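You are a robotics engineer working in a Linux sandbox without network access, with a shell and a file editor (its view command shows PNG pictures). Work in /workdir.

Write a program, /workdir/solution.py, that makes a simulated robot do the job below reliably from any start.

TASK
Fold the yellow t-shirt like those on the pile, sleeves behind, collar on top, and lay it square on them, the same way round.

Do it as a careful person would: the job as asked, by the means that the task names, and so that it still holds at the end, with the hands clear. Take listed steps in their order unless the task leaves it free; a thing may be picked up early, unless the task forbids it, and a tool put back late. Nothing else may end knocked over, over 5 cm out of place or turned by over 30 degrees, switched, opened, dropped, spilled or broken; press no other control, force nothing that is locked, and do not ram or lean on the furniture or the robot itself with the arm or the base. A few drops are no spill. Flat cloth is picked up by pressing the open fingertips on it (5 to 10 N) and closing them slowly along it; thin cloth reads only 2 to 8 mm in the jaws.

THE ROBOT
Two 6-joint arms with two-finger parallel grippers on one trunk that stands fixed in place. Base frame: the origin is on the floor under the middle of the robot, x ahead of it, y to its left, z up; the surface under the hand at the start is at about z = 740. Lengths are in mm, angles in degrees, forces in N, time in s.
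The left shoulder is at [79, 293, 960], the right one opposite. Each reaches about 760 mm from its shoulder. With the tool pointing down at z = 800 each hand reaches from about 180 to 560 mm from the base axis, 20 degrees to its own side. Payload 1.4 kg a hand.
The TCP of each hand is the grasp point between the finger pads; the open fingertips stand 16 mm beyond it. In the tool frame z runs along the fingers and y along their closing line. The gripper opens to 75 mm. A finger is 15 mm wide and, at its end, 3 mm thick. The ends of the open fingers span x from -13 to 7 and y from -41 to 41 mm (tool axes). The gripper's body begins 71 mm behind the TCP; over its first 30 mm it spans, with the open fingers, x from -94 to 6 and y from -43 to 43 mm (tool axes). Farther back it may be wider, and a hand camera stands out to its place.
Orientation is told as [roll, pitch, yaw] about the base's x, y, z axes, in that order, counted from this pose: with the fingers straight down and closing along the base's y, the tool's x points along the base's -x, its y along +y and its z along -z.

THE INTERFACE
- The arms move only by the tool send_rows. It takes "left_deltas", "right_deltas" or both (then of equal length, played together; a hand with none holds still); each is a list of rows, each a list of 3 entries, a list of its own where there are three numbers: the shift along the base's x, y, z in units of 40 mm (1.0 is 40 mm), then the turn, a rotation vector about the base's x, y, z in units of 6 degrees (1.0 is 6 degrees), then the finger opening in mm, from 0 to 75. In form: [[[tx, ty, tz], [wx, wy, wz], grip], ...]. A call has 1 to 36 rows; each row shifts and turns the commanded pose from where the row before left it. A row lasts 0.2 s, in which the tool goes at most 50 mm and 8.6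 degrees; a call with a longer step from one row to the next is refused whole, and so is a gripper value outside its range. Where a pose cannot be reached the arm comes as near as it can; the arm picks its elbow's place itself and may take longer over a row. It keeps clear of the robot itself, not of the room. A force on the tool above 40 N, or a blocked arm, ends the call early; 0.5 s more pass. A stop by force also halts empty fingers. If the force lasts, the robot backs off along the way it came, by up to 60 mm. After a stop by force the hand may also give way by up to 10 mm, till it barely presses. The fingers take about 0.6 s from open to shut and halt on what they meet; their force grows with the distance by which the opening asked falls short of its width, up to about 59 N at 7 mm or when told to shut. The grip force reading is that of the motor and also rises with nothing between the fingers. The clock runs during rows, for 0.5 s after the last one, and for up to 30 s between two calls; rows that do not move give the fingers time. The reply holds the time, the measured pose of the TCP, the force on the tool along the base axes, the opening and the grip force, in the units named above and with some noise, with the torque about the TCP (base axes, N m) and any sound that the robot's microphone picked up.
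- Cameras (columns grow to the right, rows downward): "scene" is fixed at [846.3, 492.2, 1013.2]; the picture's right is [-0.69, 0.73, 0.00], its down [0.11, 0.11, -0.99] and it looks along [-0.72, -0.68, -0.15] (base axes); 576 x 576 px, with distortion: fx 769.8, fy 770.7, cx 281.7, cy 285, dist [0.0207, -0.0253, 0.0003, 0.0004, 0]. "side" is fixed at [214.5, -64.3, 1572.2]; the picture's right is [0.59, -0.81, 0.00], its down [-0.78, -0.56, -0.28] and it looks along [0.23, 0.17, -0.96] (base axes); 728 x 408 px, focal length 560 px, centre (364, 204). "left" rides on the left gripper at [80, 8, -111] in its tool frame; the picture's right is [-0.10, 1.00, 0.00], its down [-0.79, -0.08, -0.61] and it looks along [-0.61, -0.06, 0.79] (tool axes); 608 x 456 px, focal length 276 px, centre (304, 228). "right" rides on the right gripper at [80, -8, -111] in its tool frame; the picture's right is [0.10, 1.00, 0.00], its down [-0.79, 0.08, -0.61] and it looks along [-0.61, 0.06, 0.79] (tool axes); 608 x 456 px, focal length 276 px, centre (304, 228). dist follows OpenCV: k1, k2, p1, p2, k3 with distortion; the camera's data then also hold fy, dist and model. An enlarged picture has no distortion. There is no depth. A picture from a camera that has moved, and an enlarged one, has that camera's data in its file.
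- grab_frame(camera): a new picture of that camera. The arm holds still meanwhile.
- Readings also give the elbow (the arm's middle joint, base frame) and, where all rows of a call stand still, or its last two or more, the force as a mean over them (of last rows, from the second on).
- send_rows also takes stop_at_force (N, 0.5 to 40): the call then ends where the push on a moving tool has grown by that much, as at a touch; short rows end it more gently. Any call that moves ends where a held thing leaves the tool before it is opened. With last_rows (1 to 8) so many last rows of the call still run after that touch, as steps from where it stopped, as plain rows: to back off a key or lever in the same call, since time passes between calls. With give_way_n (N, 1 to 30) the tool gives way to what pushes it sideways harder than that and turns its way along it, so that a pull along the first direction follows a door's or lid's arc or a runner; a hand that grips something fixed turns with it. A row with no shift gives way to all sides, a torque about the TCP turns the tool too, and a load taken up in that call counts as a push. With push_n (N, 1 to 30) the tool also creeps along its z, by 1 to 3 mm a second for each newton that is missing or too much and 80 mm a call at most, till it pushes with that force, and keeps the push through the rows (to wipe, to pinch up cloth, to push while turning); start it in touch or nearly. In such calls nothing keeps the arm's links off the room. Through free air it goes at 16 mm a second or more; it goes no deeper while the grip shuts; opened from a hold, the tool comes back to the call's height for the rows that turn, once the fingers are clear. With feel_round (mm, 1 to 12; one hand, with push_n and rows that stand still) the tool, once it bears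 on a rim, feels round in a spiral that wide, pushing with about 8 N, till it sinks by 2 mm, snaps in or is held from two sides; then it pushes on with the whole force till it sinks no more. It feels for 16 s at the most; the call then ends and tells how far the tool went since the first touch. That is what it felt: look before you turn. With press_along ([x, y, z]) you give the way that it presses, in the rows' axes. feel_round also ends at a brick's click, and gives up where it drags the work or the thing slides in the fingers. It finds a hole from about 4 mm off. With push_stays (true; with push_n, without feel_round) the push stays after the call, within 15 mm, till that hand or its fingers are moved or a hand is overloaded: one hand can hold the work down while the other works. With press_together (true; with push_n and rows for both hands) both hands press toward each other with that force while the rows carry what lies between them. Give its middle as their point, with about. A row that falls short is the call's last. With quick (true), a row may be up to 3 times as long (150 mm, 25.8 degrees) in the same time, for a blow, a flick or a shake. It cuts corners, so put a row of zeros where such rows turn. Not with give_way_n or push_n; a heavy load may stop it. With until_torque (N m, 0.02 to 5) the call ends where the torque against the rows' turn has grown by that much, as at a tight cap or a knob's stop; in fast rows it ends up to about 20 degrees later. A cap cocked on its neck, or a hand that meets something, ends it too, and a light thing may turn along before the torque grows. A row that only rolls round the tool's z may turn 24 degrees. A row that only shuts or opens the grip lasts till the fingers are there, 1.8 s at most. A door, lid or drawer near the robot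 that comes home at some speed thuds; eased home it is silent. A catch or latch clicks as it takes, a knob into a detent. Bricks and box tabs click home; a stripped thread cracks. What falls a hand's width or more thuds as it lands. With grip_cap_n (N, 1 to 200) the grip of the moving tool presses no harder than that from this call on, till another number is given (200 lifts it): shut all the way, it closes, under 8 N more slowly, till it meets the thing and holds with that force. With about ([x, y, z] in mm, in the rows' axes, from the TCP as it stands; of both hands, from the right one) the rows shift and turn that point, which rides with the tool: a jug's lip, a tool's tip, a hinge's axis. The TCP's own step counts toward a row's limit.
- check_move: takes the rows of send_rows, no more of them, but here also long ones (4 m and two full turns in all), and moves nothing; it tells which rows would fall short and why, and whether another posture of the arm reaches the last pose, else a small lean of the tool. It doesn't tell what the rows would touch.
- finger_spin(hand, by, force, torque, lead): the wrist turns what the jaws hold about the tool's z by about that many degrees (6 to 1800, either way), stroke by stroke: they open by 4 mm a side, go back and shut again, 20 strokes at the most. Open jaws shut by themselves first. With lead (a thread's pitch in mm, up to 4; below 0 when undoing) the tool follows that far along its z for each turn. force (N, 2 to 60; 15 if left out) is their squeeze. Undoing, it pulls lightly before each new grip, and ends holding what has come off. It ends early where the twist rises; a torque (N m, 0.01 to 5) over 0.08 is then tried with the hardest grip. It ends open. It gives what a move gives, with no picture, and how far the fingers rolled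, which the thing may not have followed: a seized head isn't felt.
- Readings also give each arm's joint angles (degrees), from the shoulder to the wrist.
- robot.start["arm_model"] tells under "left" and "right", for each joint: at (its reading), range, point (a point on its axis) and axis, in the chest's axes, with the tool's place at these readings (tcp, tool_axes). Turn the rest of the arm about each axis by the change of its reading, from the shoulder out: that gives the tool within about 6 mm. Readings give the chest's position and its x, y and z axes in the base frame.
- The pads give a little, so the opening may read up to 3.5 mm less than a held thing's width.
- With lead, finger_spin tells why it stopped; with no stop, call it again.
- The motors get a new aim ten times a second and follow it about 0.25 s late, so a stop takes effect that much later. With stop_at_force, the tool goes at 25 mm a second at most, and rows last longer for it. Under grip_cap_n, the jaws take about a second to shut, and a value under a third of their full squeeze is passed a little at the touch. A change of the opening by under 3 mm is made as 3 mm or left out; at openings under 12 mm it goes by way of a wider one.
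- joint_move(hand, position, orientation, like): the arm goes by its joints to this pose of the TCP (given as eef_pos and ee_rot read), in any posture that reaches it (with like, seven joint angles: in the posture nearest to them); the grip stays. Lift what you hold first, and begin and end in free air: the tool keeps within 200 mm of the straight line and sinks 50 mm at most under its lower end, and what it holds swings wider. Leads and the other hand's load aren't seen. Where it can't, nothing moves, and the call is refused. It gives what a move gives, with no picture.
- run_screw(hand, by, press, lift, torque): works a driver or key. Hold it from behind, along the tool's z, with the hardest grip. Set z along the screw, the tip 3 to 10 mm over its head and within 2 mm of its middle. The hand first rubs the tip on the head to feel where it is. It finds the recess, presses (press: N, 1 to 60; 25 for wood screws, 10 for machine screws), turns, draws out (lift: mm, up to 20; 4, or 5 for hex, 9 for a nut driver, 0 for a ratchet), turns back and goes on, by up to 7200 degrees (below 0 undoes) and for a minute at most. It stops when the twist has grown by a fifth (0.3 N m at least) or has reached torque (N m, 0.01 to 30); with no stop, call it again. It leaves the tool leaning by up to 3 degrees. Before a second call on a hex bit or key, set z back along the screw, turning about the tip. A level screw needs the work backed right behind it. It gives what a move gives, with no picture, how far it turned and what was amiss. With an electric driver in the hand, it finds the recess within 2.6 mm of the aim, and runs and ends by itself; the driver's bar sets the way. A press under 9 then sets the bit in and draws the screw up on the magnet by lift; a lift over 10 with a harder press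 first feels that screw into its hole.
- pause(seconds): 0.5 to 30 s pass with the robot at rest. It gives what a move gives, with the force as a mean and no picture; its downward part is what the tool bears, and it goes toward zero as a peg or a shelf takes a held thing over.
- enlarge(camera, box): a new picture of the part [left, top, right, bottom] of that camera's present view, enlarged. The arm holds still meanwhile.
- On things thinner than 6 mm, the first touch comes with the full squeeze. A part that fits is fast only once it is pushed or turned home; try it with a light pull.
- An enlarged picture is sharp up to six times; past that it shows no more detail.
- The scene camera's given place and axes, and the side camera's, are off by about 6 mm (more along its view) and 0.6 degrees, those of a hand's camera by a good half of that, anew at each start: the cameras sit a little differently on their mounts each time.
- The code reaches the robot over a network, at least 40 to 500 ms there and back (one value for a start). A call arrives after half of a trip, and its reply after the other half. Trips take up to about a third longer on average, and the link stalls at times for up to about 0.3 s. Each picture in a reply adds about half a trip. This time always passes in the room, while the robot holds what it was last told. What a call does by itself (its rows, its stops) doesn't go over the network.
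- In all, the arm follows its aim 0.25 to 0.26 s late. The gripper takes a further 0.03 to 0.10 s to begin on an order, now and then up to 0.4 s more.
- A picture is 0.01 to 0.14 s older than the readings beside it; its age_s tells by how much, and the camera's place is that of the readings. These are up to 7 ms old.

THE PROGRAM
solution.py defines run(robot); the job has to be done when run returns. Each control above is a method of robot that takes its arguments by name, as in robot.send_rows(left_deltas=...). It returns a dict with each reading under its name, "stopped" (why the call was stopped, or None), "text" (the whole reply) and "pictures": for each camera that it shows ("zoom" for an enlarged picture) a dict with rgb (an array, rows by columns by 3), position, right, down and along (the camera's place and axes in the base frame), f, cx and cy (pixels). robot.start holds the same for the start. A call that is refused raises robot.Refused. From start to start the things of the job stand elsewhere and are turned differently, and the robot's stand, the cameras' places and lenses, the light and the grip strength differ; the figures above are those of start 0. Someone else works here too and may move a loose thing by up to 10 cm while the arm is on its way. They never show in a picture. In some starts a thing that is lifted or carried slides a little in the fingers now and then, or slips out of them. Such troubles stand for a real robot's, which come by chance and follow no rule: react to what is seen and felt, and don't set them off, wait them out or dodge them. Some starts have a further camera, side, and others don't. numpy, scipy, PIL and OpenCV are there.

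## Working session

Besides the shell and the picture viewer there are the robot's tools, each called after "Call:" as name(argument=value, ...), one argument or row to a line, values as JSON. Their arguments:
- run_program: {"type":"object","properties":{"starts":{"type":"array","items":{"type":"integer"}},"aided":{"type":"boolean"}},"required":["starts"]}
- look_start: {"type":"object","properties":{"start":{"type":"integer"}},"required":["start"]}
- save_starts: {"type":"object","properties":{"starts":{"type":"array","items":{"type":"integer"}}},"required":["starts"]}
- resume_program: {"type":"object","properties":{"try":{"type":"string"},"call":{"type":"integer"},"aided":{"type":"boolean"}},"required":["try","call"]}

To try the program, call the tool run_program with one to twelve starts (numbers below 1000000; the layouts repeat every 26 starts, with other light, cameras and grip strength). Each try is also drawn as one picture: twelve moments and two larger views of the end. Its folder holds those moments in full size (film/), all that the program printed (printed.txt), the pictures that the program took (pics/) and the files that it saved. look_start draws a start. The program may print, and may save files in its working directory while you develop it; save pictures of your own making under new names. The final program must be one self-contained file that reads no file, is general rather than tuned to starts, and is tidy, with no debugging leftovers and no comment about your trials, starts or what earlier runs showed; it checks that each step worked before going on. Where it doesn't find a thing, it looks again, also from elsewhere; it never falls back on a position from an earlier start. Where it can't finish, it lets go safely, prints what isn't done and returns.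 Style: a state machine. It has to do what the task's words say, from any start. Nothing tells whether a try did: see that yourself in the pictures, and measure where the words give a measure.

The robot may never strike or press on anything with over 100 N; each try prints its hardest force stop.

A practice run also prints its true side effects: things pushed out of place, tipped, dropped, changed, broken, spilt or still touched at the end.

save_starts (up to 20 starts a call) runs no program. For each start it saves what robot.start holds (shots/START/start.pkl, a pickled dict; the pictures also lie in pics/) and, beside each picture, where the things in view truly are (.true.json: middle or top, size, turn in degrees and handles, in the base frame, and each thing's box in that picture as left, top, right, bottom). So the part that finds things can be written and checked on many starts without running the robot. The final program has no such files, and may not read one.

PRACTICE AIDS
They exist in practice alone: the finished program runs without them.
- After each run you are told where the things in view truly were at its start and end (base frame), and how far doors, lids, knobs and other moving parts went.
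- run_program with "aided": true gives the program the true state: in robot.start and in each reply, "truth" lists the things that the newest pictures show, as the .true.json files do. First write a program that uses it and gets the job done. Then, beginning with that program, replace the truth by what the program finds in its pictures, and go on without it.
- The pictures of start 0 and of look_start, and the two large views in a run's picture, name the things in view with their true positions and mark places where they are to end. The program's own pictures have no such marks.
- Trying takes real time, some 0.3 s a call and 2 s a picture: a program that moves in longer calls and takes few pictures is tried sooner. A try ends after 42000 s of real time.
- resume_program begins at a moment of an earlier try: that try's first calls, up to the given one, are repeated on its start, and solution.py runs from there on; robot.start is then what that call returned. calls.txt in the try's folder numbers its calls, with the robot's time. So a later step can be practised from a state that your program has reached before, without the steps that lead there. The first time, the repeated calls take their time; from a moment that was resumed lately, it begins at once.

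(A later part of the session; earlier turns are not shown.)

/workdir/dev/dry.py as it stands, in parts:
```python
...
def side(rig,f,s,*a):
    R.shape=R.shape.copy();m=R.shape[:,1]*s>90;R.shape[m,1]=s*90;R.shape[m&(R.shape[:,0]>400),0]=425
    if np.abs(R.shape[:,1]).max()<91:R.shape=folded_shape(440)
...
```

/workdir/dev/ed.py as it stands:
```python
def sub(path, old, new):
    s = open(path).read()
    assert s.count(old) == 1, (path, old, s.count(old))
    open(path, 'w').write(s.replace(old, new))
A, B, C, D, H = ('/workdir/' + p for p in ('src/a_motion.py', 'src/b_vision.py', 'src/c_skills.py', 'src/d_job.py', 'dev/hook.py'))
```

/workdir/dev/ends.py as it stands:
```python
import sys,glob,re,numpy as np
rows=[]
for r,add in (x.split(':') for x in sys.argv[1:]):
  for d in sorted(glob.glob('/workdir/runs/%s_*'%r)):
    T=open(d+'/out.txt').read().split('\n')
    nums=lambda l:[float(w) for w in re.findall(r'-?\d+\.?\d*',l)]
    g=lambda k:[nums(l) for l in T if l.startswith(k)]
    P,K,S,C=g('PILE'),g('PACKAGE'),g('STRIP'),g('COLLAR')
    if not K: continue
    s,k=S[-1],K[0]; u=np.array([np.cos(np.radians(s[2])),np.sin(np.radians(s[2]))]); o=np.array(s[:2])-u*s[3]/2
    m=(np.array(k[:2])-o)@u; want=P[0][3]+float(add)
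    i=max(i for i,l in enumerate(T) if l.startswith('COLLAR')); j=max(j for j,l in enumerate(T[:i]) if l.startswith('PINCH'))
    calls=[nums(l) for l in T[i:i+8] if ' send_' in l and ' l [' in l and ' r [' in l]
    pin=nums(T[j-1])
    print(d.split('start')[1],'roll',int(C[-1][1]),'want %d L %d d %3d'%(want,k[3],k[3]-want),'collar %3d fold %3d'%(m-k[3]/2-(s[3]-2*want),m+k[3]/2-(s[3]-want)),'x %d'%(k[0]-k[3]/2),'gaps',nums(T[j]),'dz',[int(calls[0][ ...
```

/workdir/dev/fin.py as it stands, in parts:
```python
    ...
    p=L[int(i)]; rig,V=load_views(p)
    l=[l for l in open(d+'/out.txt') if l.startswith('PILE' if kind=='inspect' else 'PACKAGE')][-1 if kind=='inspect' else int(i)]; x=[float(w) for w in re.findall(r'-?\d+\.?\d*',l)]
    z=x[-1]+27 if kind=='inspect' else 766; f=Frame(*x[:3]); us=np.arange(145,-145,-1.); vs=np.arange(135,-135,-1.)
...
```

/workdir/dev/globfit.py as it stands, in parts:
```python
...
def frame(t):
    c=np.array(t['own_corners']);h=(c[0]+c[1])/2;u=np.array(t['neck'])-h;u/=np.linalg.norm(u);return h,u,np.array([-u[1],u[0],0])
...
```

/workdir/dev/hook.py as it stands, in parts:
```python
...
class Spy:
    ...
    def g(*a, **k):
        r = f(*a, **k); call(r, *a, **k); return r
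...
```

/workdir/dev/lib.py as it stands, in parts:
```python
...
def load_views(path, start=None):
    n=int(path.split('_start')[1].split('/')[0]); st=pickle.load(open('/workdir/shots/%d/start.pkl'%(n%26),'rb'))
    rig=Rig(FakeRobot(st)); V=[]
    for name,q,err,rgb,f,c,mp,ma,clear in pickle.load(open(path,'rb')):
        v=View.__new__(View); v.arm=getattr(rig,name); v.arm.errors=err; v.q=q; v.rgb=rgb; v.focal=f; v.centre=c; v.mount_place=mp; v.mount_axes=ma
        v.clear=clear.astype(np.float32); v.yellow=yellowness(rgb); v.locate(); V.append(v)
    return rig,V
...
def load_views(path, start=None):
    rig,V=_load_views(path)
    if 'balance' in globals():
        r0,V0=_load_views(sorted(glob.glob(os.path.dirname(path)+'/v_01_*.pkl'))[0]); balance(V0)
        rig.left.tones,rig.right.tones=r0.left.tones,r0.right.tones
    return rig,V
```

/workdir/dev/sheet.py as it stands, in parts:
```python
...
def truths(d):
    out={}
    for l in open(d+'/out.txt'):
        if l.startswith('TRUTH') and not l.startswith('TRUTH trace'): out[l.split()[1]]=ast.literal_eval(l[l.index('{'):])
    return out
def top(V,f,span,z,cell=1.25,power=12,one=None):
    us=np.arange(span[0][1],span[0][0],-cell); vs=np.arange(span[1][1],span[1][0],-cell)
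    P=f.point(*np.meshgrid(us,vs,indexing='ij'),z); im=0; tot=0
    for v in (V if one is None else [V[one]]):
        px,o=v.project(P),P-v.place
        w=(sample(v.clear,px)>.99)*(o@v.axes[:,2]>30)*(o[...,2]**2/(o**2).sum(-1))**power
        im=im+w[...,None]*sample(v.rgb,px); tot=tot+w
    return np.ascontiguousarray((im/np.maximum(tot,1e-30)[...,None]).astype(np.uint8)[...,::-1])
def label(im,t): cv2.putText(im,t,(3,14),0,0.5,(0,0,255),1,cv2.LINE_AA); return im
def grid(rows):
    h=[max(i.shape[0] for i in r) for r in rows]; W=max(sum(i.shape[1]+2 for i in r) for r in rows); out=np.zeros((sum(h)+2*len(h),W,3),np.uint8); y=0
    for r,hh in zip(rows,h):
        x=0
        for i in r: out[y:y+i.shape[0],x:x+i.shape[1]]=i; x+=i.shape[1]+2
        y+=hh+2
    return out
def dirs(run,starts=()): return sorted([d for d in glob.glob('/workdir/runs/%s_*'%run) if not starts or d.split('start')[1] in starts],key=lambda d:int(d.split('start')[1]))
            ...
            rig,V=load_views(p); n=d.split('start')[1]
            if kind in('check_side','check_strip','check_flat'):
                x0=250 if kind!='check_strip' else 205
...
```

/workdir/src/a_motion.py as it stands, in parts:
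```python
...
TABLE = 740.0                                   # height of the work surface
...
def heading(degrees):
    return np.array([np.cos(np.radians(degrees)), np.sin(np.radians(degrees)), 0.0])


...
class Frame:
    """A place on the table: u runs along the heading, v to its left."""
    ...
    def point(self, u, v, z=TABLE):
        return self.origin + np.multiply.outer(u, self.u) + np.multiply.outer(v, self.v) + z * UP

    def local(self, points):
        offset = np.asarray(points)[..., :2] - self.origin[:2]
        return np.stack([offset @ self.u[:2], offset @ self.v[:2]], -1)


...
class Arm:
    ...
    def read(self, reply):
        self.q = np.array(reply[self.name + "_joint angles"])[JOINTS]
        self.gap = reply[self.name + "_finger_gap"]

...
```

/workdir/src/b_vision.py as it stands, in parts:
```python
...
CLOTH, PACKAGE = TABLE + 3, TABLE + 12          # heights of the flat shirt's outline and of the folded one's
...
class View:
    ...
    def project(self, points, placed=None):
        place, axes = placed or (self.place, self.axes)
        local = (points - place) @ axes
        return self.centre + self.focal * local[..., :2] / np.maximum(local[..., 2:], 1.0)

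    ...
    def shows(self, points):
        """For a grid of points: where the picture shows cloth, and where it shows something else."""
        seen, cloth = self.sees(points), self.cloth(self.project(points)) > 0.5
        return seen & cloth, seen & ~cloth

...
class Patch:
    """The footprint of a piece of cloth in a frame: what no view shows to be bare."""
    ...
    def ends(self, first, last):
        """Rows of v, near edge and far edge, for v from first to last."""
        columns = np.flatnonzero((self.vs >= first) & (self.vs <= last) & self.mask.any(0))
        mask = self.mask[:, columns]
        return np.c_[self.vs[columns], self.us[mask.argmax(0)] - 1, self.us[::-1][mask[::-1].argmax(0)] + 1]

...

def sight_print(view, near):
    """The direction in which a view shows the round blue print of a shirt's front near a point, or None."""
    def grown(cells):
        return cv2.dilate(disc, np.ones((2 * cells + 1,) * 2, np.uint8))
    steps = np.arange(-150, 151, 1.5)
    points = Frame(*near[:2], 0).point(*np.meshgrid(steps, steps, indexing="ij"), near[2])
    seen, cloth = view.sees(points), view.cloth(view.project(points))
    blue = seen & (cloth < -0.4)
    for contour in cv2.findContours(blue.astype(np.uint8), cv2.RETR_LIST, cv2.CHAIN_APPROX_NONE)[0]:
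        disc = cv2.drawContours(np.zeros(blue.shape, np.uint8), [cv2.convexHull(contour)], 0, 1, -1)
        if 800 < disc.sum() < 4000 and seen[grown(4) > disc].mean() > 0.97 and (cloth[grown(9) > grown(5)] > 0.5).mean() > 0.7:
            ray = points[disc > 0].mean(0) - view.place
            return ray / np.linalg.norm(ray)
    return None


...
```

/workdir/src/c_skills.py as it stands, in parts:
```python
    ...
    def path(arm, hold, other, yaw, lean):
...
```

View /workdir/dev/v.jpg

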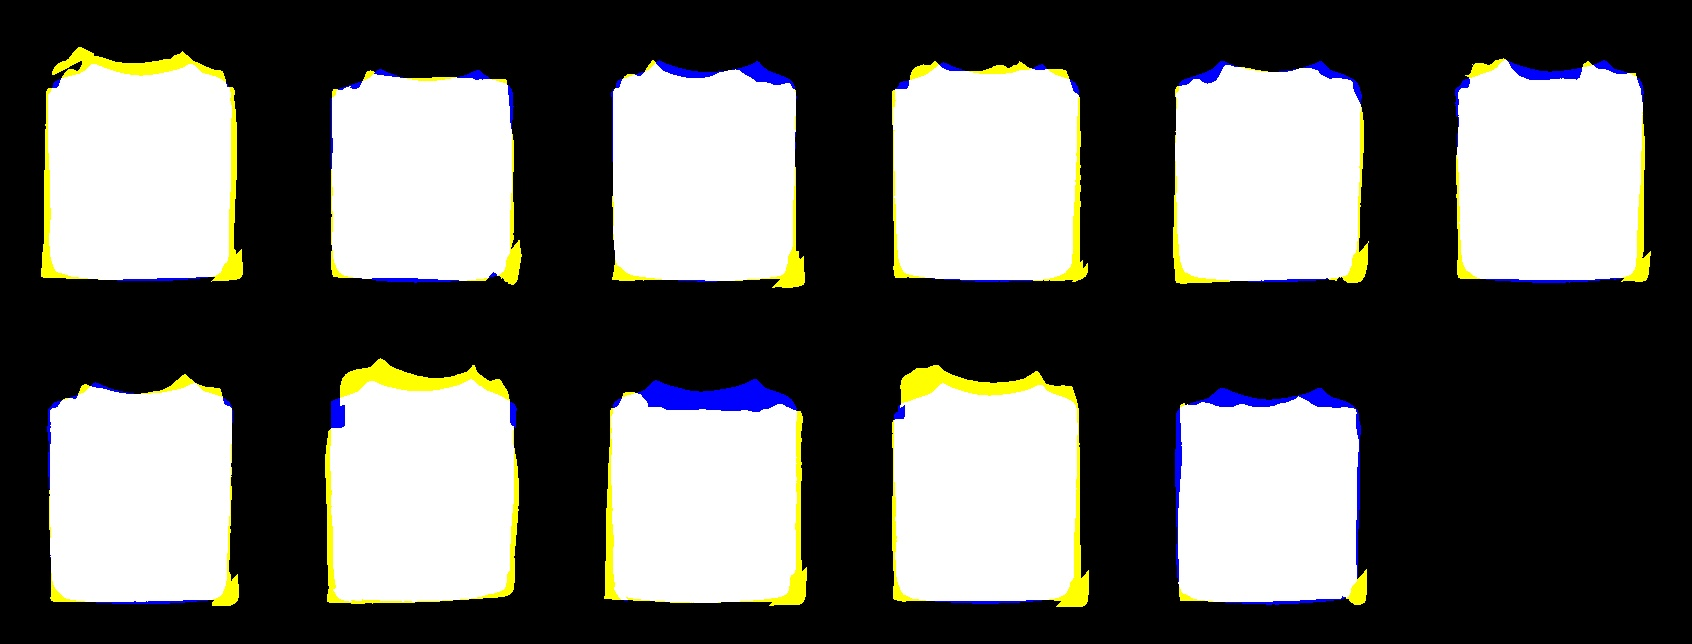

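```bash
cd /workdir && python3 dev/fin.py 040 check_package:0; python3 dev/ends.py 041:-3 040:0 | cut -c1-120; cat dev/v9.py; grep -E "^(TRUTH trace|TIPS)" runs/041_start2782/out.txt | cut -c1-260
```

```text
2782 roll 8 want 213 L 232 d  19 collar -59 fold -40 x 202 gaps [3.0, 2.7] dz [108, 107] F [3.3, -1.9, -0.7] [3.5, 1.0, 
2786 roll 8 want 211 L 205 d  -6 collar -19 fold -25 x 243 gaps [2.8, 2.2] dz [107, 101] F [3.7, -1.4, 0.2] [3.4, 2.0, 0
2787 roll 8 want 211 L 219 d   8 collar -49 fold -41 x 223 gaps [2.7, 2.7] dz [112, 110] F [3.2, -1.4, 0.0] [4.1, 1.8, 0
2790 roll 8 want 211 L 211 d   0 collar -34 fold -34 x 236 gaps [2.9, 2.5] dz [107, 107] F [3.8, -1.0, 0.3] [3.6, 1.8, 0
2794 roll 8 want 211 L 223 d  12 collar -52 fold -40 x 214 gaps [2.7, 2.7] dz [114, 102] F [3.1, -1.6, -0.8] [2.9, 1.5, 
2797 roll 8 want 212 L 220 d   8 collar -44 fold -36 x 222 gaps [3.2, 2.9] dz [101, 111] F [3.2, -1.5, 0.5] [3.4, 1.8, -
2799 roll 8 want 215 L 228 d  13 collar -46 fold -33 x 221 gaps [2.2, 2.5] dz [111, 112] F [3.1, -1.7, -0.3] [4.1, 0.7, 
2801 roll 8 want 212 L 217 d   5 collar -37 fold -32 x 231 gaps [2.4, 2.8] dz [113, 111] F [3.8, -2.2, 1.5] [3.5, 1.7, 0
2806 roll 8 want 204 L 216 d  12 collar -51 fold -39 x 225 gaps [2.9, 2.7] dz [103, 108] F [3.3, -2.1, -0.7] [3.4, -0.1,
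2807 roll 8 want 211 L 212 d   1 collar -33 fold -32 x 237 gaps [3.4, 3.0] dz [107, 102] F [3.2, -1.2, 0.1] [4.1, 1.2, -
2820 roll 8 want 212 L 214 d   2 collar -33 fold -31 x 235 gaps [2.6, 2.3] dz [114, 106] F [2.2, -1.6, 0.7] [4.4, 1.5, 0
2758 roll 8 want 211 L 227 d  16 collar -53 fold -37 x 212 gaps [2.9, 2.9] dz [24, 21] F [0.8, -0.3, 2.2] [0.7, 1.1, 2.0
2761 roll 8 want 210 L 209 d  -1 collar -25 fold -26 x 242 gaps [3.0, 3.3] dz [21, 20] F [0.9, -0.4, 1.8] [1.0, 0.1, 1.6
2762 roll 8 want 215 L 213 d  -2 collar -31 fold -33 x 230 gaps [2.4, 2.6] dz [25, 20] F [0.3, 0.4, 2.5] [0.7, 0.2, 1.8]
2765 roll 8 want 215 L 224 d   9 collar -44 fold -35 x 214 gaps [2.3, 2.5] dz [15, 27] F [1.4, 0.2, 3.4] [1.0, 0.5, 1.3]
2767 roll 8 want 216 L 214 d  -2 collar -22 fold -24 x 236 gaps [3.2, 3.0] dz [20, 32] F [1.3, -0.2, 2.5] [1.6, 1.3, 2.0
2772 roll 8 want 216 L 216 d   0 collar -34 fold -34 x 228 gaps [2.7, 3.1] dz [27, 27] F [1.7, 0.0, 2.0] [0.7, 0.3, 1.9]
2774 roll 8 want 214 L 220 d   6 collar -40 fold -34 x 228 gaps [2.6, 2.6] dz [23, 22] F [1.2, 0.9, 2.6] [0.5, -0.6, 1.5
2775 roll 8 want 216 L 239 d  23 collar -71 fold -48 x 196 gaps [3.0, 3.0] dz [23, 26] F [1.6, -0.4, 1.7] [2.4, 0.6, 1.8
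2777 roll 8 want 218 L 199 d -19 collar  -7 fold -26 x 249 gaps [2.5, 3.0] dz [27, 29] F [0.1, -0.1, 3.0] [0.9, 0.0, 1.1
2778 roll 8 want 214 L 232 d  18 collar -58 fold -40 x 206 gaps [2.2, 3.5] dz [30, 20] F [0.6, -0.1, 2.3] [0.1, -0.4, 3.
2781 roll 8 want 211 L 202 d  -9 collar -14 fold -23 x 248 gaps [3.4, 1.7] dz [16, 8] F [1.5, -0.1, 1.2] [0.5, -0.2, 2.7
STOP = lambda job, name: name == 'line_up'
_over = carry_over
def carry_over(rig, paths, toward, wipes):
    s = rig.robot
    if s.state != 'fold_collar': return _over(rig, paths, toward, wipes)
    p = s.start['pictures']['scene']; d = np.array([440, 0, 820]) - p['position']; z = d @ p['along']
    x, y, h = p['cx'] + p['f'] * (d @ p['right']) / z, p['cy'] + p['f'] * (d @ p['down']) / z, p['f'] * 125 / z
    H, W = p['rgb'].shape[:2]; box = [int(max(x - 1.5 * h, 0)), int(max(y - h, 0)), int(min(x + 1.5 * h, W)), int(min(y + h, H))]
    cuts = (0, 8, 11, 14, 17, 22)
    for a, b in zip(cuts, cuts[1:]):
        rig.follow({arm: path[a:b] for arm, path in paths.items()})
        try: cv2.imwrite('s_%02d.jpg' % b, s.enlarge(camera='scene', box=box)['pictures']['zoom']['rgb'][..., ::-1])
        except Exception as e: say('ZOOM', e)
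        if b in (14, 17): keep('held%d' % b, [shoot(rig, arm) for arm in rig.arms])
        s.tell('trace %d' % b); say('TIPS', b, *[arm.pose().tip for arm in rig.arms], rig.left.gap, rig.right.gap)
    rig.carry({arm: letting_go(arm.goal, toward, wipes[arm]) for arm in paths})
TRUTH trace 8 {'c': [[281, -37, 748], [287, 37, 763], [486, -53, 798], [513, 55, 800]], 'neck': [564.0, 5.0, 823.0], 'top': 861.0, 'centre': [461.0, 2.0, 771.0], 'size': None, 'pile': [[456.0, -315.0, 792.0], -99.0]}
TIPS 8 [536.0 56.8 852.8] [532.2 -57.3 850.7] 3.0 2.4
TRUTH trace 11 {'c': [[281, -37, 749], [287, 38, 764], [423, -47, 818], [443, 46, 825]], 'neck': [493.0, 4.0, 865.0], 'top': 896.0, 'centre': [425.0, 2.0, 787.0], 'size': None, 'pile': [[456.0, -315.0, 792.0], -99.0]}
TIPS 11 [464.2 57.6 889.4] [460.6 -59.2 886.1] 2.7 2.4
TRUTH trace 14 {'c': [[281, -38, 749], [287, 38, 764], [364, -44, 795], [383, 44, 806]], 'neck': [431.0, 3.0, 848.0], 'top': 880.0, 'centre': [394.0, 2.0, 780.0], 'size': None, 'pile': [[456.0, -315.0, 792.0], -99.0]}
TIPS 14 [395.6 57.8 870.1] [394.0 -61.4 867.3] 2.7 2.4
TRUTH trace 17 {'c': [[281, -38, 749], [288, 36, 762], [331, -43, 757], [338, 42, 767]], 'neck': [373.0, 2.0, 804.0], 'top': 835.0, 'centre': [370.0, 1.0, 763.0], 'size': None, 'pile': [[456.0, -315.0, 792.0], -99.0]}
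TIPS 17 [333.4 58.4 825.2] [334.4 -63.5 821.1] 2.7 2.4
TRUTH trace 22 {'c': [[265, -35, 749], [277, 31, 748], [314, -44, 748], [317, 37, 757]], 'neck': [315.0, 1.0, 770.0], 'top': 783.0, 'centre': [346.0, -3.0, 752.0], 'size': None, 'pile': [[456.0, -315.0, 792.0], -99.0]}
TIPS 22 [274.0 55.3 767.8] [273.7 -62.8 763.1] 2.7 2.4
```

View /workdir/dev/v.jpg

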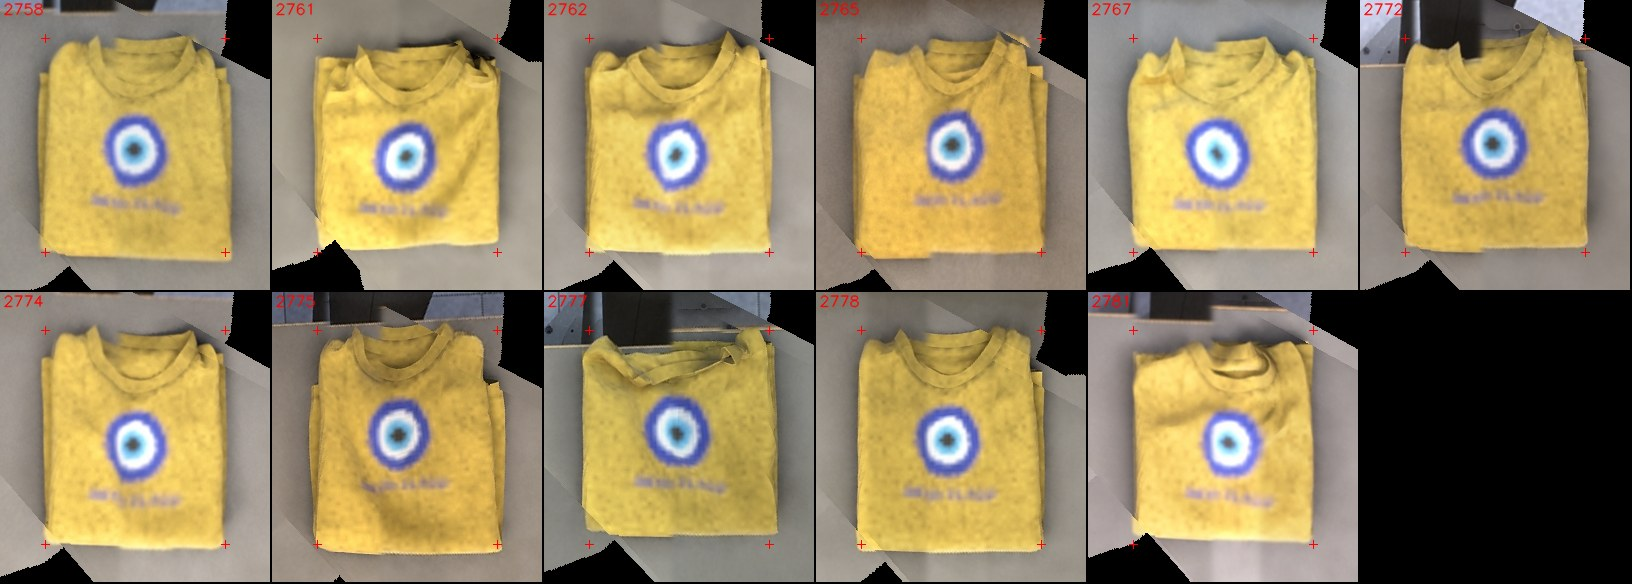

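```bash
cd /workdir && cat > dev/t18.py <<'E'
import sys; sys.path.insert(0,'/workdir/dev')
from sheet import *
for d in dirs('041'):
    T=open(d+'/out.txt').read().split('\n'); tr={l.split()[2]:ast.literal_eval(l[l.index('{'):]) for l in T if l.startswith('TRUTH trace')}
    if '22' not in tr: continue
    nums=lambda l:[float(w) for w in re.findall(r'-?\d+\.?\d*',l)]
    tips={l.split()[1]:nums(l)[1:] for l in T if l.startswith('TIPS')}
    A=truths(d); s0=[v for k,v in A.items() if 'check_strip' in k][-1]; e=[v for k,v in A.items() if 'check_package' in k][0]
    h0=np.mean([c[0] for c in s0['c'][:2]]); L=[nums(l) for l in T if l.startswith('PACKAGE')][0][3]
    f=lambda t:'hem %3d neck %3d z%d c %3d top %d'%(np.mean([c[0] for c in t['c'][:2]])-h0,t['neck'][0]-h0,t['neck'][2]-740,t['centre'][0]-h0,t['top']-740)
    i=max(i for i,l in enumerate(T) if l.startswith('TIPS'))
    print(d[-4:],'n0 %d'%(s0['neck'][0]-h0),'| 17',f(tr['17']),'| 22',f(tr['22']),'tip %d z %d %d'%(tips['22'][0]-h0,tips['22'][2]-740,tips['22'][5]-740),'| end',f(e),'L',L)
E
python3 dev/t18.py; python3 - <<'E'
import sys; sys.path.insert(0,'/workdir/dev')
from sheet import *
ims=[label(cv2.resize(cv2.imread(d+'/s_22.jpg'),(400,280)),d[-4:]) for d in dirs('041') if os.path.exists(d+'/s_22.jpg')]
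cv2.imwrite('/workdir/dev/v.jpg',grid([ims[k:k+4] for k in range(0,len(ims),4)]))
E
```

```text
2782 n0 415 | 17 hem   5 neck  93 z64 c  90 top 95 | 22 hem  -8 neck  35 z30 c  66 top 43 tip -5 z 27 23 | end hem  -9 neck -57 z2 c  62 top 31 L 232.0
2786 n0 419 | 17 hem   6 neck 124 z65 c 114 top 102 | 22 hem  -3 neck  25 z31 c  90 top 50 tip 5 z 16 20 | end hem  -7 neck  -7 z16 c  89 top 41 L 205.0
2787 n0 420 | 17 hem   4 neck 102 z73 c 103 top 99 | 22 hem  -4 neck  40 z28 c  81 top 44 tip 14 z 22 27 | end hem  -6 neck -35 z2 c  80 top 40 L 219.0
2790 n0 418 | 17 hem   0 neck 103 z66 c 108 top 95 | 22 hem -10 neck  41 z25 c  88 top 41 tip 14 z 25 25 | end hem -13 neck -20 z8 c  86 top 36 L 211.0
2794 n0 421 | 17 hem   4 neck 103 z71 c 100 top 96 | 22 hem  -1 neck  43 z27 c  78 top 44 tip 23 z 27 27 | end hem  -4 neck -41 z2 c  75 top 37 L 223.0
2797 n0 416 | 17 hem   5 neck 100 z72 c  97 top 100 | 22 hem  -3 neck  31 z42 c  77 top 53 tip 3 z 24 28 | end hem  -3 neck -39 z3 c  75 top 36 L 220.0
2799 n0 414 | 17 hem   1 neck  93 z78 c  91 top 101 | 22 hem  -2 neck  28 z26 c  75 top 42 tip 7 z 24 26 | end hem  -4 neck -47 z1 c  73 top 32 L 228.0
2801 n0 422 | 17 hem   6 neck 103 z81 c 106 top 105 | 22 hem   1 neck  38 z40 c  88 top 55 tip 17 z 30 28 | end hem   0 neck -23 z3 c  88 top 38 L 217.0
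2806 n0 418 | 17 hem   0 neck 104 z78 c 100 top 95 | 22 hem  -6 neck  47 z30 c  81 top 41 tip 31 z 30 31 | end hem  -8 neck -36 z9 c  78 top 45 L 216.0
2807 n0 414 | 17 hem   4 neck  99 z68 c 103 top 96 | 22 hem  -4 neck  33 z29 c  85 top 46 tip -1 z 23 23 | end hem  -8 neck -25 z8 c  84 top 35 L 212.0
2820 n0 423 | 17 hem   4 neck 102 z75 c 103 top 106 | 22 hem   4 neck  39 z19 c  92 top 49 tip 25 z 29 24 | end hem   2 neck -22 z2 c  91 top 36 L 214.0
```

View /workdir/dev/v.jpg

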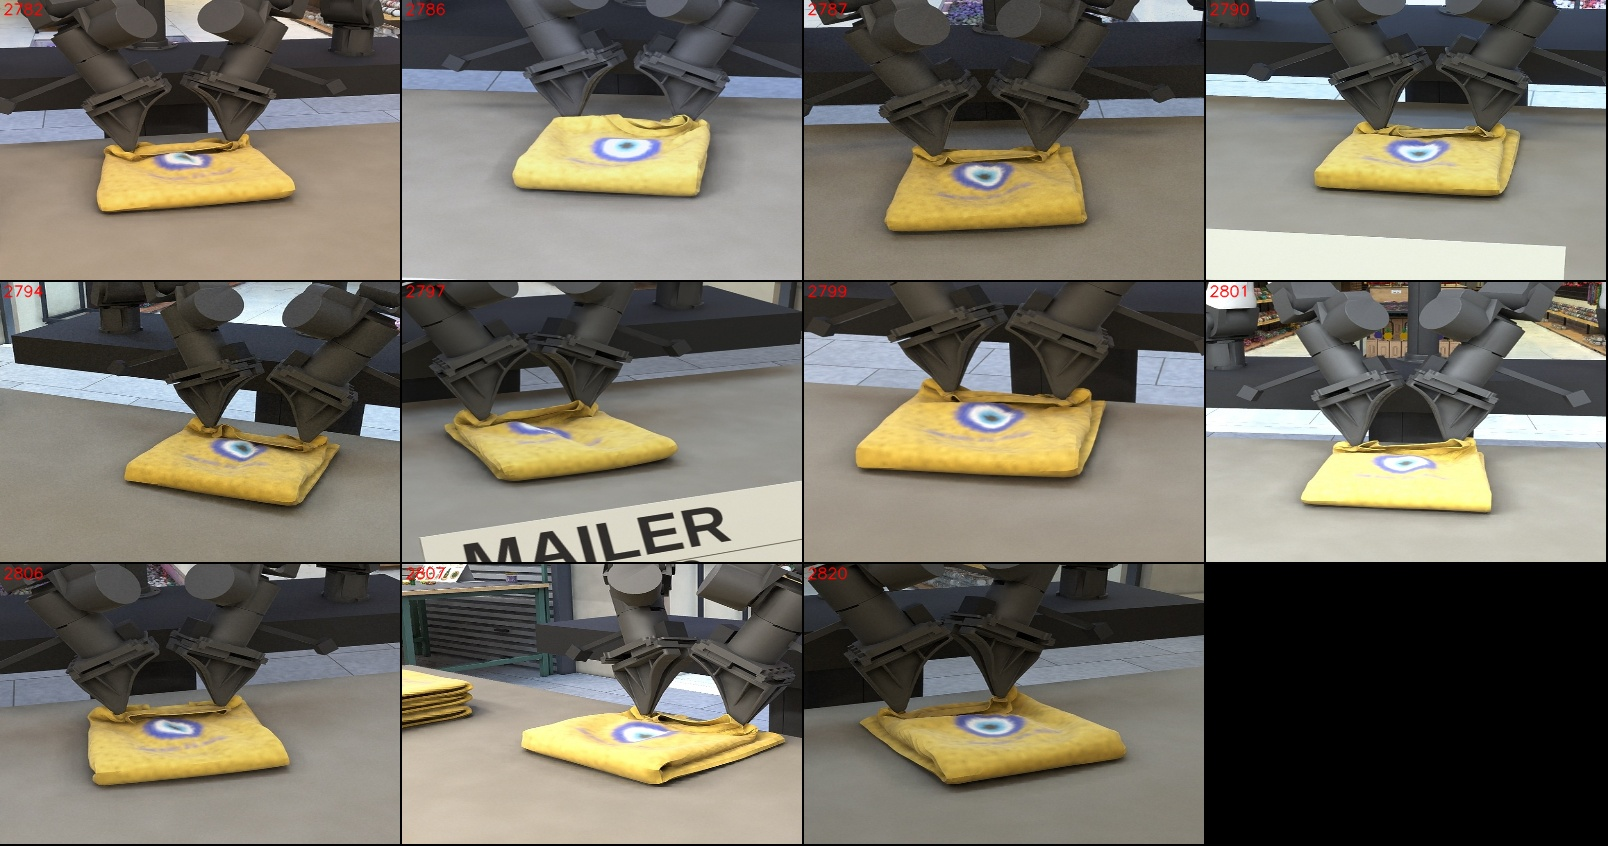

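```bash
cd /workdir && python3 dev/fin.py 040 inspect:-1; cp dev/v.jpg dev/v2.jpg; python3 - <<'E'
import sys; sys.path.insert(0,'/workdir/dev')
from sheet import *
ims=[]
for d in dirs('041',('2782','2786','2801','2806')):
    rig,V=load_views(d+'/v_held17.pkl')
    for v in V: ims.append(label(cv2.resize(np.ascontiguousarray(v.rgb[...,::-1]),(400,300)),d[-4:]+v.arm.name))
cv2.imwrite('/workdir/dev/v.jpg',grid([ims[k:k+4] for k in range(0,len(ims),4)]))
E
```

```text
(no output)
```

View /workdir/dev/v2.jpg

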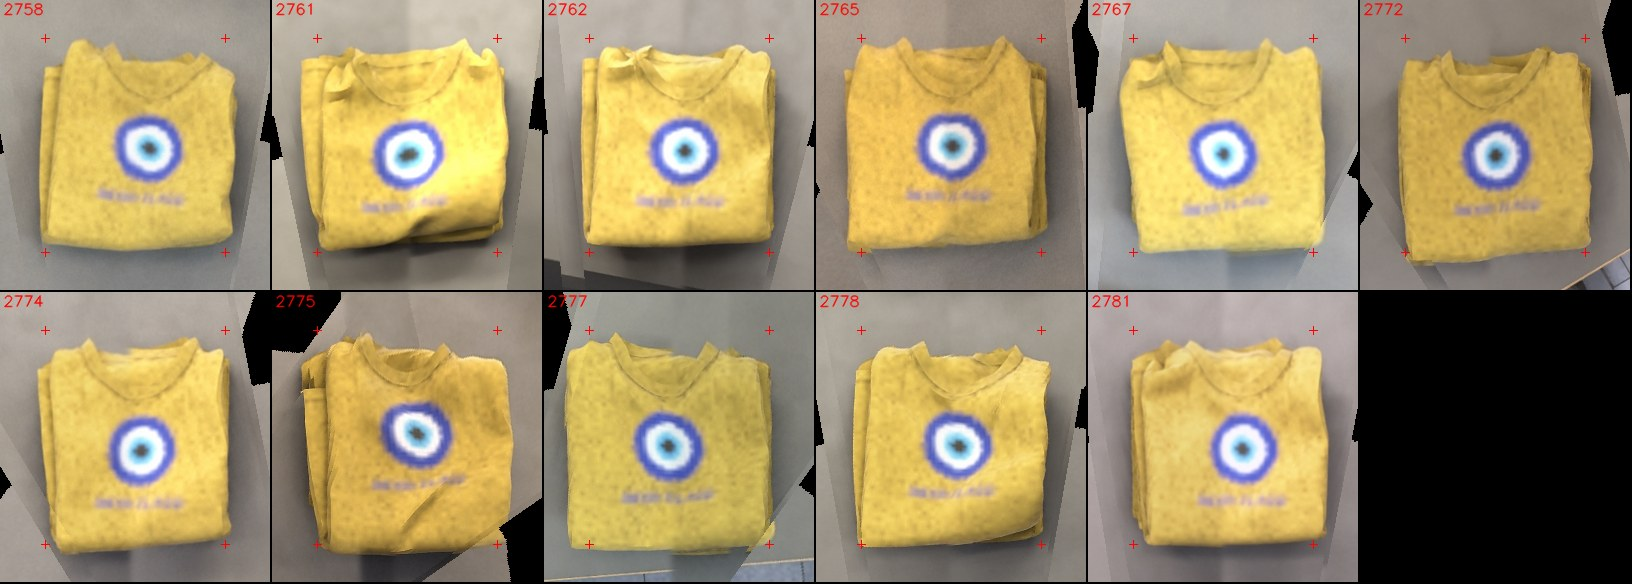

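View /workdir/dev/v.jpg

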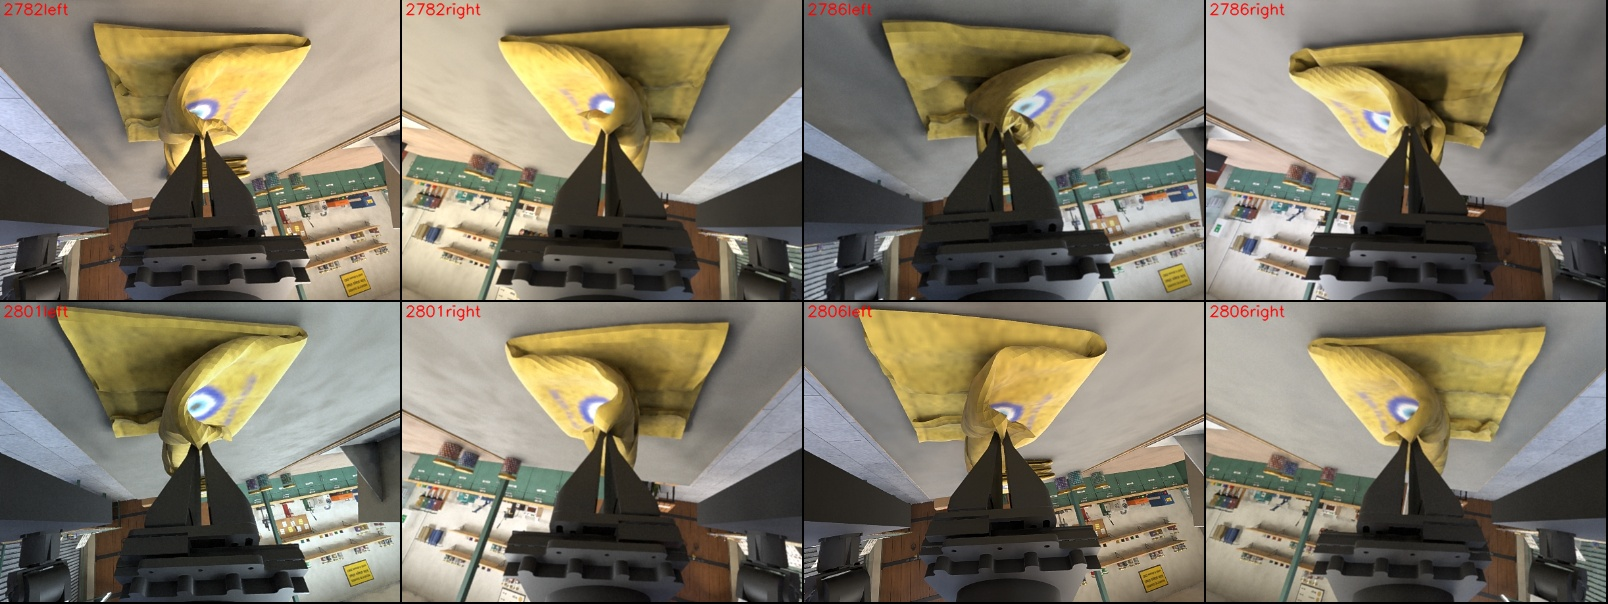

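```bash
cd /workdir && cat > dev/t19.py <<'E'
import sys; sys.path.insert(0,'/workdir/dev')
from sheet import *
nums=lambda l:[float(w) for w in re.findall(r'-?\d+\.?\d*',l)]
R=[];ims=[]
for d in dirs('041'):
    if not os.path.exists(d+'/v_held17.pkl'): continue
    T=open(d+'/out.txt').read().split('\n'); g=lambda k:[nums(l) for l in T if l.startswith(k)]
    s=g('STRIP')[-1]; L=g('PACKAGE')[0][3]; f=Frame(*(np.array(s[:2])-heading(s[2])[:2]*s[3]/2),s[2]); row=[L,s[3]]
    for n in (14,17):
        rig,V=load_views(d+'/v_held%d.pkl'%n)
        for v in V:
            us=np.arange(-40,330,1.); vs=v.arm.side*np.arange(60,115,2.)
            c,_=v.shows(f.point(*np.meshgrid(us,vs,indexing='ij'),TABLE+10)); k=np.flatnonzero(c.sum(1)>4)
            row+=[us[k[0]],us[k[-1]]]
        if n==17: ims.append(label(np.hstack([top([V[0]],f,((-40,300),(0,130)),750,1.3),top([V[1]],f,((-40,300),(-130,0)),750,1.3)]),d[-4:]))
    R.append(row); print(d[-4:],np.array(row).astype(int))
R=np.array(R)
for name,x in (('fold14',R[:,[3,5]].mean(1)),('fold17',R[:,[7,9]].mean(1)),('lower17',R[:,[7,9]].mean(1)-R[:,[6,8]].mean(1)),('upper17',R[:,1]-R[:,[7,9]].mean(1)),('upper17b',R[:,1]-R[:,[7,9]].mean(1)+R[:,[6,8]].mean(1))):
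    p=np.polyfit(x,R[:,0],1); print(name,'mean %.1f sd %.1f slope %.2f resid %.1f'%(x.mean(),x.std(),p[0],(R[:,0]-np.polyval(p,x)).std()))
print(R[:,0].mean(),R[:,0].std())
cv2.imwrite('/workdir/dev/v.jpg',grid([ims[:6],ims[6:]]))
E
python3 dev/t19.py; python3 - <<'E'
import glob,re,numpy as np
nums=lambda l:[float(w) for w in re.findall(r'-?\d+\.?\d*',l)]
R=[]
for d in sorted(glob.glob('/workdir/runs/0[34][80]_*')):
    r=[nums(l) for l in open(d+'/out.txt') if l.startswith('REP')]
    if len(r)>2 and len(r[-1])>13:
        x=[(q[9]-(q[1]+q[3])/2,q[9]-q[11]) for q in (r[0],r[-2],r[-1])]; R.append(np.ravel(x)); print(d[-13:],np.ravel(x).astype(int))
print(np.mean(R,0).round(1),np.std(R,0).round(1))
E
```

```text
2782 [232 439  72 226  35 224  11 212   6 208]
2786 [205 435 110 243  41 249   7 243   5 235]
2787 [219 443  96 230 122 235   5 227   4 218]
2790 [211 440 113 229 110 232  -2 218  -4 228]
2794 [223 438 113 228   6 223   3 212   6 219]
2797 [220 436  78 216  67 220   6 212   5 216]
2799 [228 443 131 218 158 224   4 209   2 218]
2801 [217 442 180 227  90 237   2 215   7 213]
2806 [216 436  92 240  64 228   6 224   3 218]
2807 [212 440  96 235  39 233   3 227  -1 231]
2820 [214 443 131 230 100 238   2 219  10 213]
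fold14 mean 230.2 sd 7.3 slope -0.80 resid 4.6
fold17 mean 219.8 sd 8.0 slope -0.76 resid 4.2
lower17 mean 215.7 sd 9.2 slope -0.67 resid 4.0
upper17 mean 219.8 sd 9.5 slope 0.61 resid 4.6
upper17b mean 223.9 sd 10.3 slope 0.59 resid 4.2
217.9090909090909 7.391082408791945
040_start2758 [-11  -7 -15 -11 -14 -14]
040_start2761 [ 1  2  4  5 -3  3]
040_start2762 [ -8  -3  -8  -9 -10  -9]
040_start2765 [-12 -13  -8 -11  -5 -13]
040_start2767 [12  3 13  2 14  7]
040_start2772 [-7  2 -6  1 -7  0]
040_start2774 [-8 -8 -6 -4 -6 -2]
040_start2775 [ 0  2  0  1 -9 -1]
040_start2777 [-11  -9 -10 -10 -10  -7]
040_start2778 [ -3   3  -5   1 -14  -8]
040_start2781 [-20 -14 -23 -15 -24 -12]
[-6.1 -3.8 -6.  -4.5 -8.  -5.1] [8.3 6.3 9.  6.5 8.9 6.6]
```

View /workdir/dev/v.jpg

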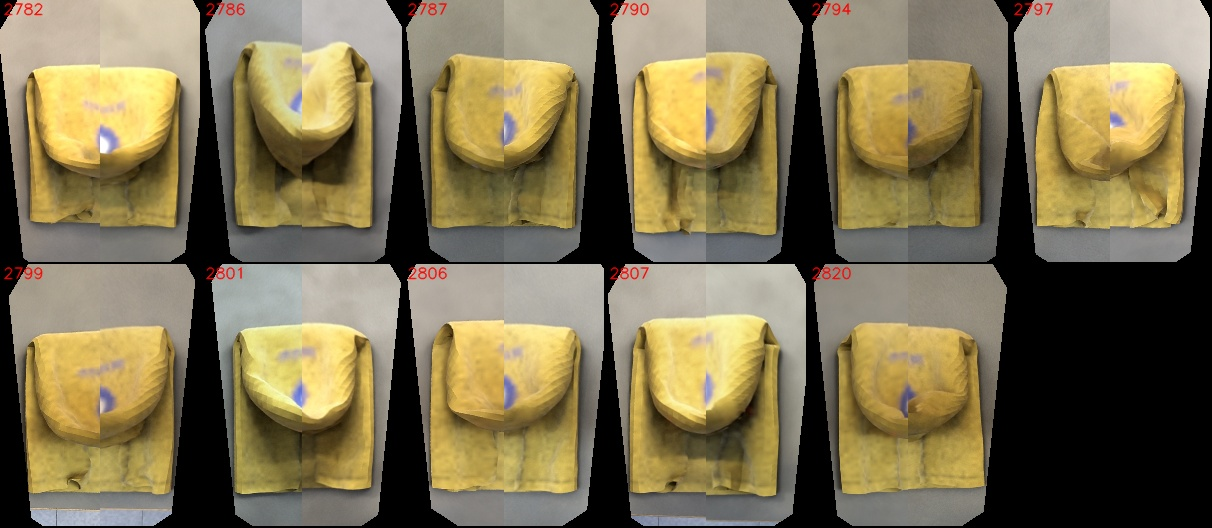

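```bash
cd /workdir && cat > dev/t20.py <<'E'
import sys; sys.path.insert(0,'/workdir/dev')
from sheet import *
nums=lambda l:[float(w) for w in re.findall(r'-?\d+\.?\d*',l)]
R=[];ims=[]
for d in dirs('041'):
    if not os.path.exists(d+'/v_held17.pkl'): continue
    T=open(d+'/out.txt').read().split('\n'); g=lambda k:[nums(l) for l in T if l.startswith(k)]
    s=g('STRIP')[-1]; L=g('PACKAGE')[0][3]; f=Frame(*(np.array(s[:2])-heading(s[2])[:2]*s[3]/2),s[2])
    e=[v for k,v in truths(d).items() if 'check_package' in k][0]; low=2*(e['centre'][0]-np.mean([c[0] for c in e['c'][:2]]))
    row=[L,s[3],low]
    for n in (14,17):
        rig,V=load_views(d+'/v_held%d.pkl'%n)
        p=Patch(V,f,(150,0),PACKAGE); row+=list(np.median(p.ends(-70,70)[:,1:],0))
        if n==14: ims.append(label(cv2.cvtColor(p.mask[20:220,90:230][::-1,::-1].astype(np.uint8)*200,cv2.COLOR_GRAY2BGR),d[-4:]))
    row.append(f.local(np.array(g('TIPS 14')[0][1:3]))[0])
    R.append(row); print(d[-4:],np.array(row).astype(int))
R=np.array(R)
for y in (0,2):
  for name,x in (('fold14',R[:,4]),('lower14',R[:,4]-R[:,3]),('fold17',R[:,6]),('lower17',R[:,6]-R[:,5]),('upper14',R[:,1]-R[:,4])):
    p=np.polyfit(x,R[:,y],1); print(y,name,'mean %.1f sd %.1f slope %.2f resid %.1f of %.1f'%(x.mean(),x.std(),p[0],(R[:,y]-np.polyval(p,x)).std(),R[:,y].std()))
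rig,V=load_views(dirs('041')[0]+'/v_held14.pkl')
cv2.imwrite('/workdir/dev/v.jpg',grid([ims,[np.ascontiguousarray((v.rgb*(.5+.5*v.clear[...,None])).astype(np.uint8)[...,::-1]) for v in V]]))
E
python3 dev/t20.py
```

```text
2782 [232 439 143  13 219  11 205 146]
2786 [205 435 194  11 223   9 231 146]
2787 [219 443 173   9 227   9 219 153]
2790 [211 440 199   3 231  87 221 150]
2794 [223 438 160   9 223   9 215 148]
2797 [220 436 158   9 217   7 213 144]
2799 [228 443 154   7 221   7 211 149]
2801 [217 442 177   9 225   9 217 153]
2806 [216 436 174   9 227   9 219 154]
2807 [212 440 184   7 187   5 225 150]
2820 [214 443 177   9 229   9 217 156]
0 fold14 mean 220.8 sd 11.4 slope 0.03 resid 7.4 of 7.4
0 lower14 mean 212.2 sd 11.6 slope -0.02 resid 7.4 of 7.4
0 fold17 mean 217.5 sd 6.6 slope -1.05 resid 2.5 of 7.4
0 lower17 mean 202.0 sd 22.7 slope 0.00 resid 7.4 of 7.4
0 upper14 mean 218.7 sd 11.6 slope 0.01 resid 7.4 of 7.4
2 fold14 mean 220.8 sd 11.4 slope 0.05 resid 16.3 of 16.3
2 lower14 mean 212.2 sd 11.6 slope 0.20 resid 16.1 of 16.3
2 fold17 mean 217.5 sd 6.6 slope 2.19 resid 7.4 of 16.3
2 lower17 mean 202.0 sd 22.7 slope -0.18 resid 15.8 of 16.3
2 upper14 mean 218.7 sd 11.6 slope -0.07 resid 16.3 of 16.3
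```

View /workdir/dev/v.jpg

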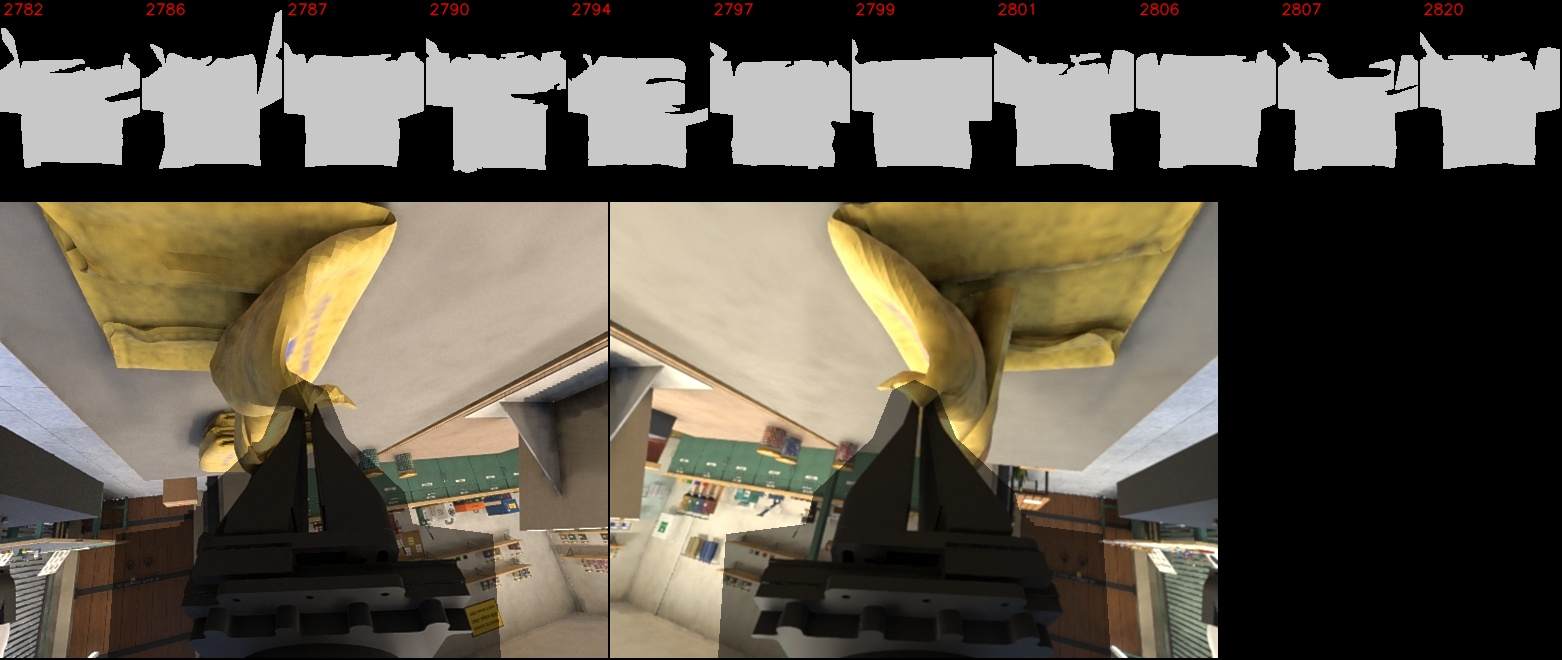

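```bash
cd /workdir && cp -r src dev/src_043 && cat > /tmp/e.py <<'E'
import sys; sys.path.insert(0,'/workdir/dev')
from ed import *
sub(B,'''def sight_print(''','''def lower_length(views, frame):
    """From the hem to the fold, while a strip is being laid over itself. Each hand sees its own side."""
    us, lengths = np.arange(-50.0, 320.0), []
    for view in views:
        cloth, _ = view.shows(frame.point(*np.meshgrid(us, view.arm.side * np.arange(10, 71, 4)), PACKAGE))
        lengths.append(np.median(us[::-1][cloth[:, ::-1].argmax(1)]) - np.median(us[cloth.argmax(1)]))
    return np.mean(lengths)


def sight_print(''')
E
python3 /tmp/e.py; cat > dev/t21.py <<'E'
import sys; sys.path.insert(0,'/workdir/dev')
from sheet import *
nums=lambda l:[float(w) for w in re.findall(r'-?\d+\.?\d*',l)]
R=[];ims=[]
for d in dirs('041'):
    if not os.path.exists(d+'/v_held17.pkl'): continue
    T=open(d+'/out.txt').read().split('\n'); g=lambda k:[nums(l) for l in T if l.startswith(k)]
    s=g('STRIP')[-1]; L=g('PACKAGE')[0][3]; f=Frame(*(np.array(s[:2])-heading(s[2])[:2]*s[3]/2),s[2])
    rig,V=load_views(d+'/v_held17.pkl')
    R.append([L,s[3],lower_length(V,f),lower_length(V[:1],f),lower_length(V[1:],f)]); print(d[-4:],np.array(R[-1]))
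    us=np.arange(320,-50,-1.5)
    ims.append(label(cv2.cvtColor(np.hstack([np.clip(v.cloth(v.project(f.point(*np.meshgrid(us,np.arange(110,0,-1.5)-(v.arm.side<0)*110,indexing='ij'),PACKAGE)))*200,0,255) for v in V]).astype(np.uint8),cv2.COLOR_GRAY2BGR),d[-4:]))
R=np.array(R)
for x in (R[:,2],R[:,1]-R[:,2]):
    p=np.polyfit(x,R[:,0],1); print('mean %.1f sd %.1f slope %.2f resid %.1f'%(x.mean(),x.std(),p[0],(R[:,0]-np.polyval(p,x)).std()))
cv2.imwrite('/workdir/dev/v.jpg',grid([ims]))
E
python3 dev/t21.py
```

```text
2782 [ 232.0  439.0  197.0  196.0  198.0]
2786 [ 205.0  435.0  228.2  230.0  226.5]
2787 [ 219.0  443.0  213.2  216.0  210.5]
2790 [ 211.0  440.0  222.8  216.5  229.0]
2794 [ 223.0  438.0  207.8  206.5  209.0]
2797 [ 220.0  436.0  206.0  205.0  207.0]
2799 [ 228.0  443.0  205.5  202.0  209.0]
2801 [ 217.0  442.0  208.5  211.5  205.5]
2806 [ 216.0  436.0  213.5  215.0  212.0]
2807 [ 212.0  440.0  222.8  219.0  226.5]
2820 [ 214.0  443.0  208.8  214.5  203.0]
mean 212.2 sd 8.8 slope -0.76 resid 3.1
mean 227.4 sd 9.9 slope 0.65 resid 3.6
```

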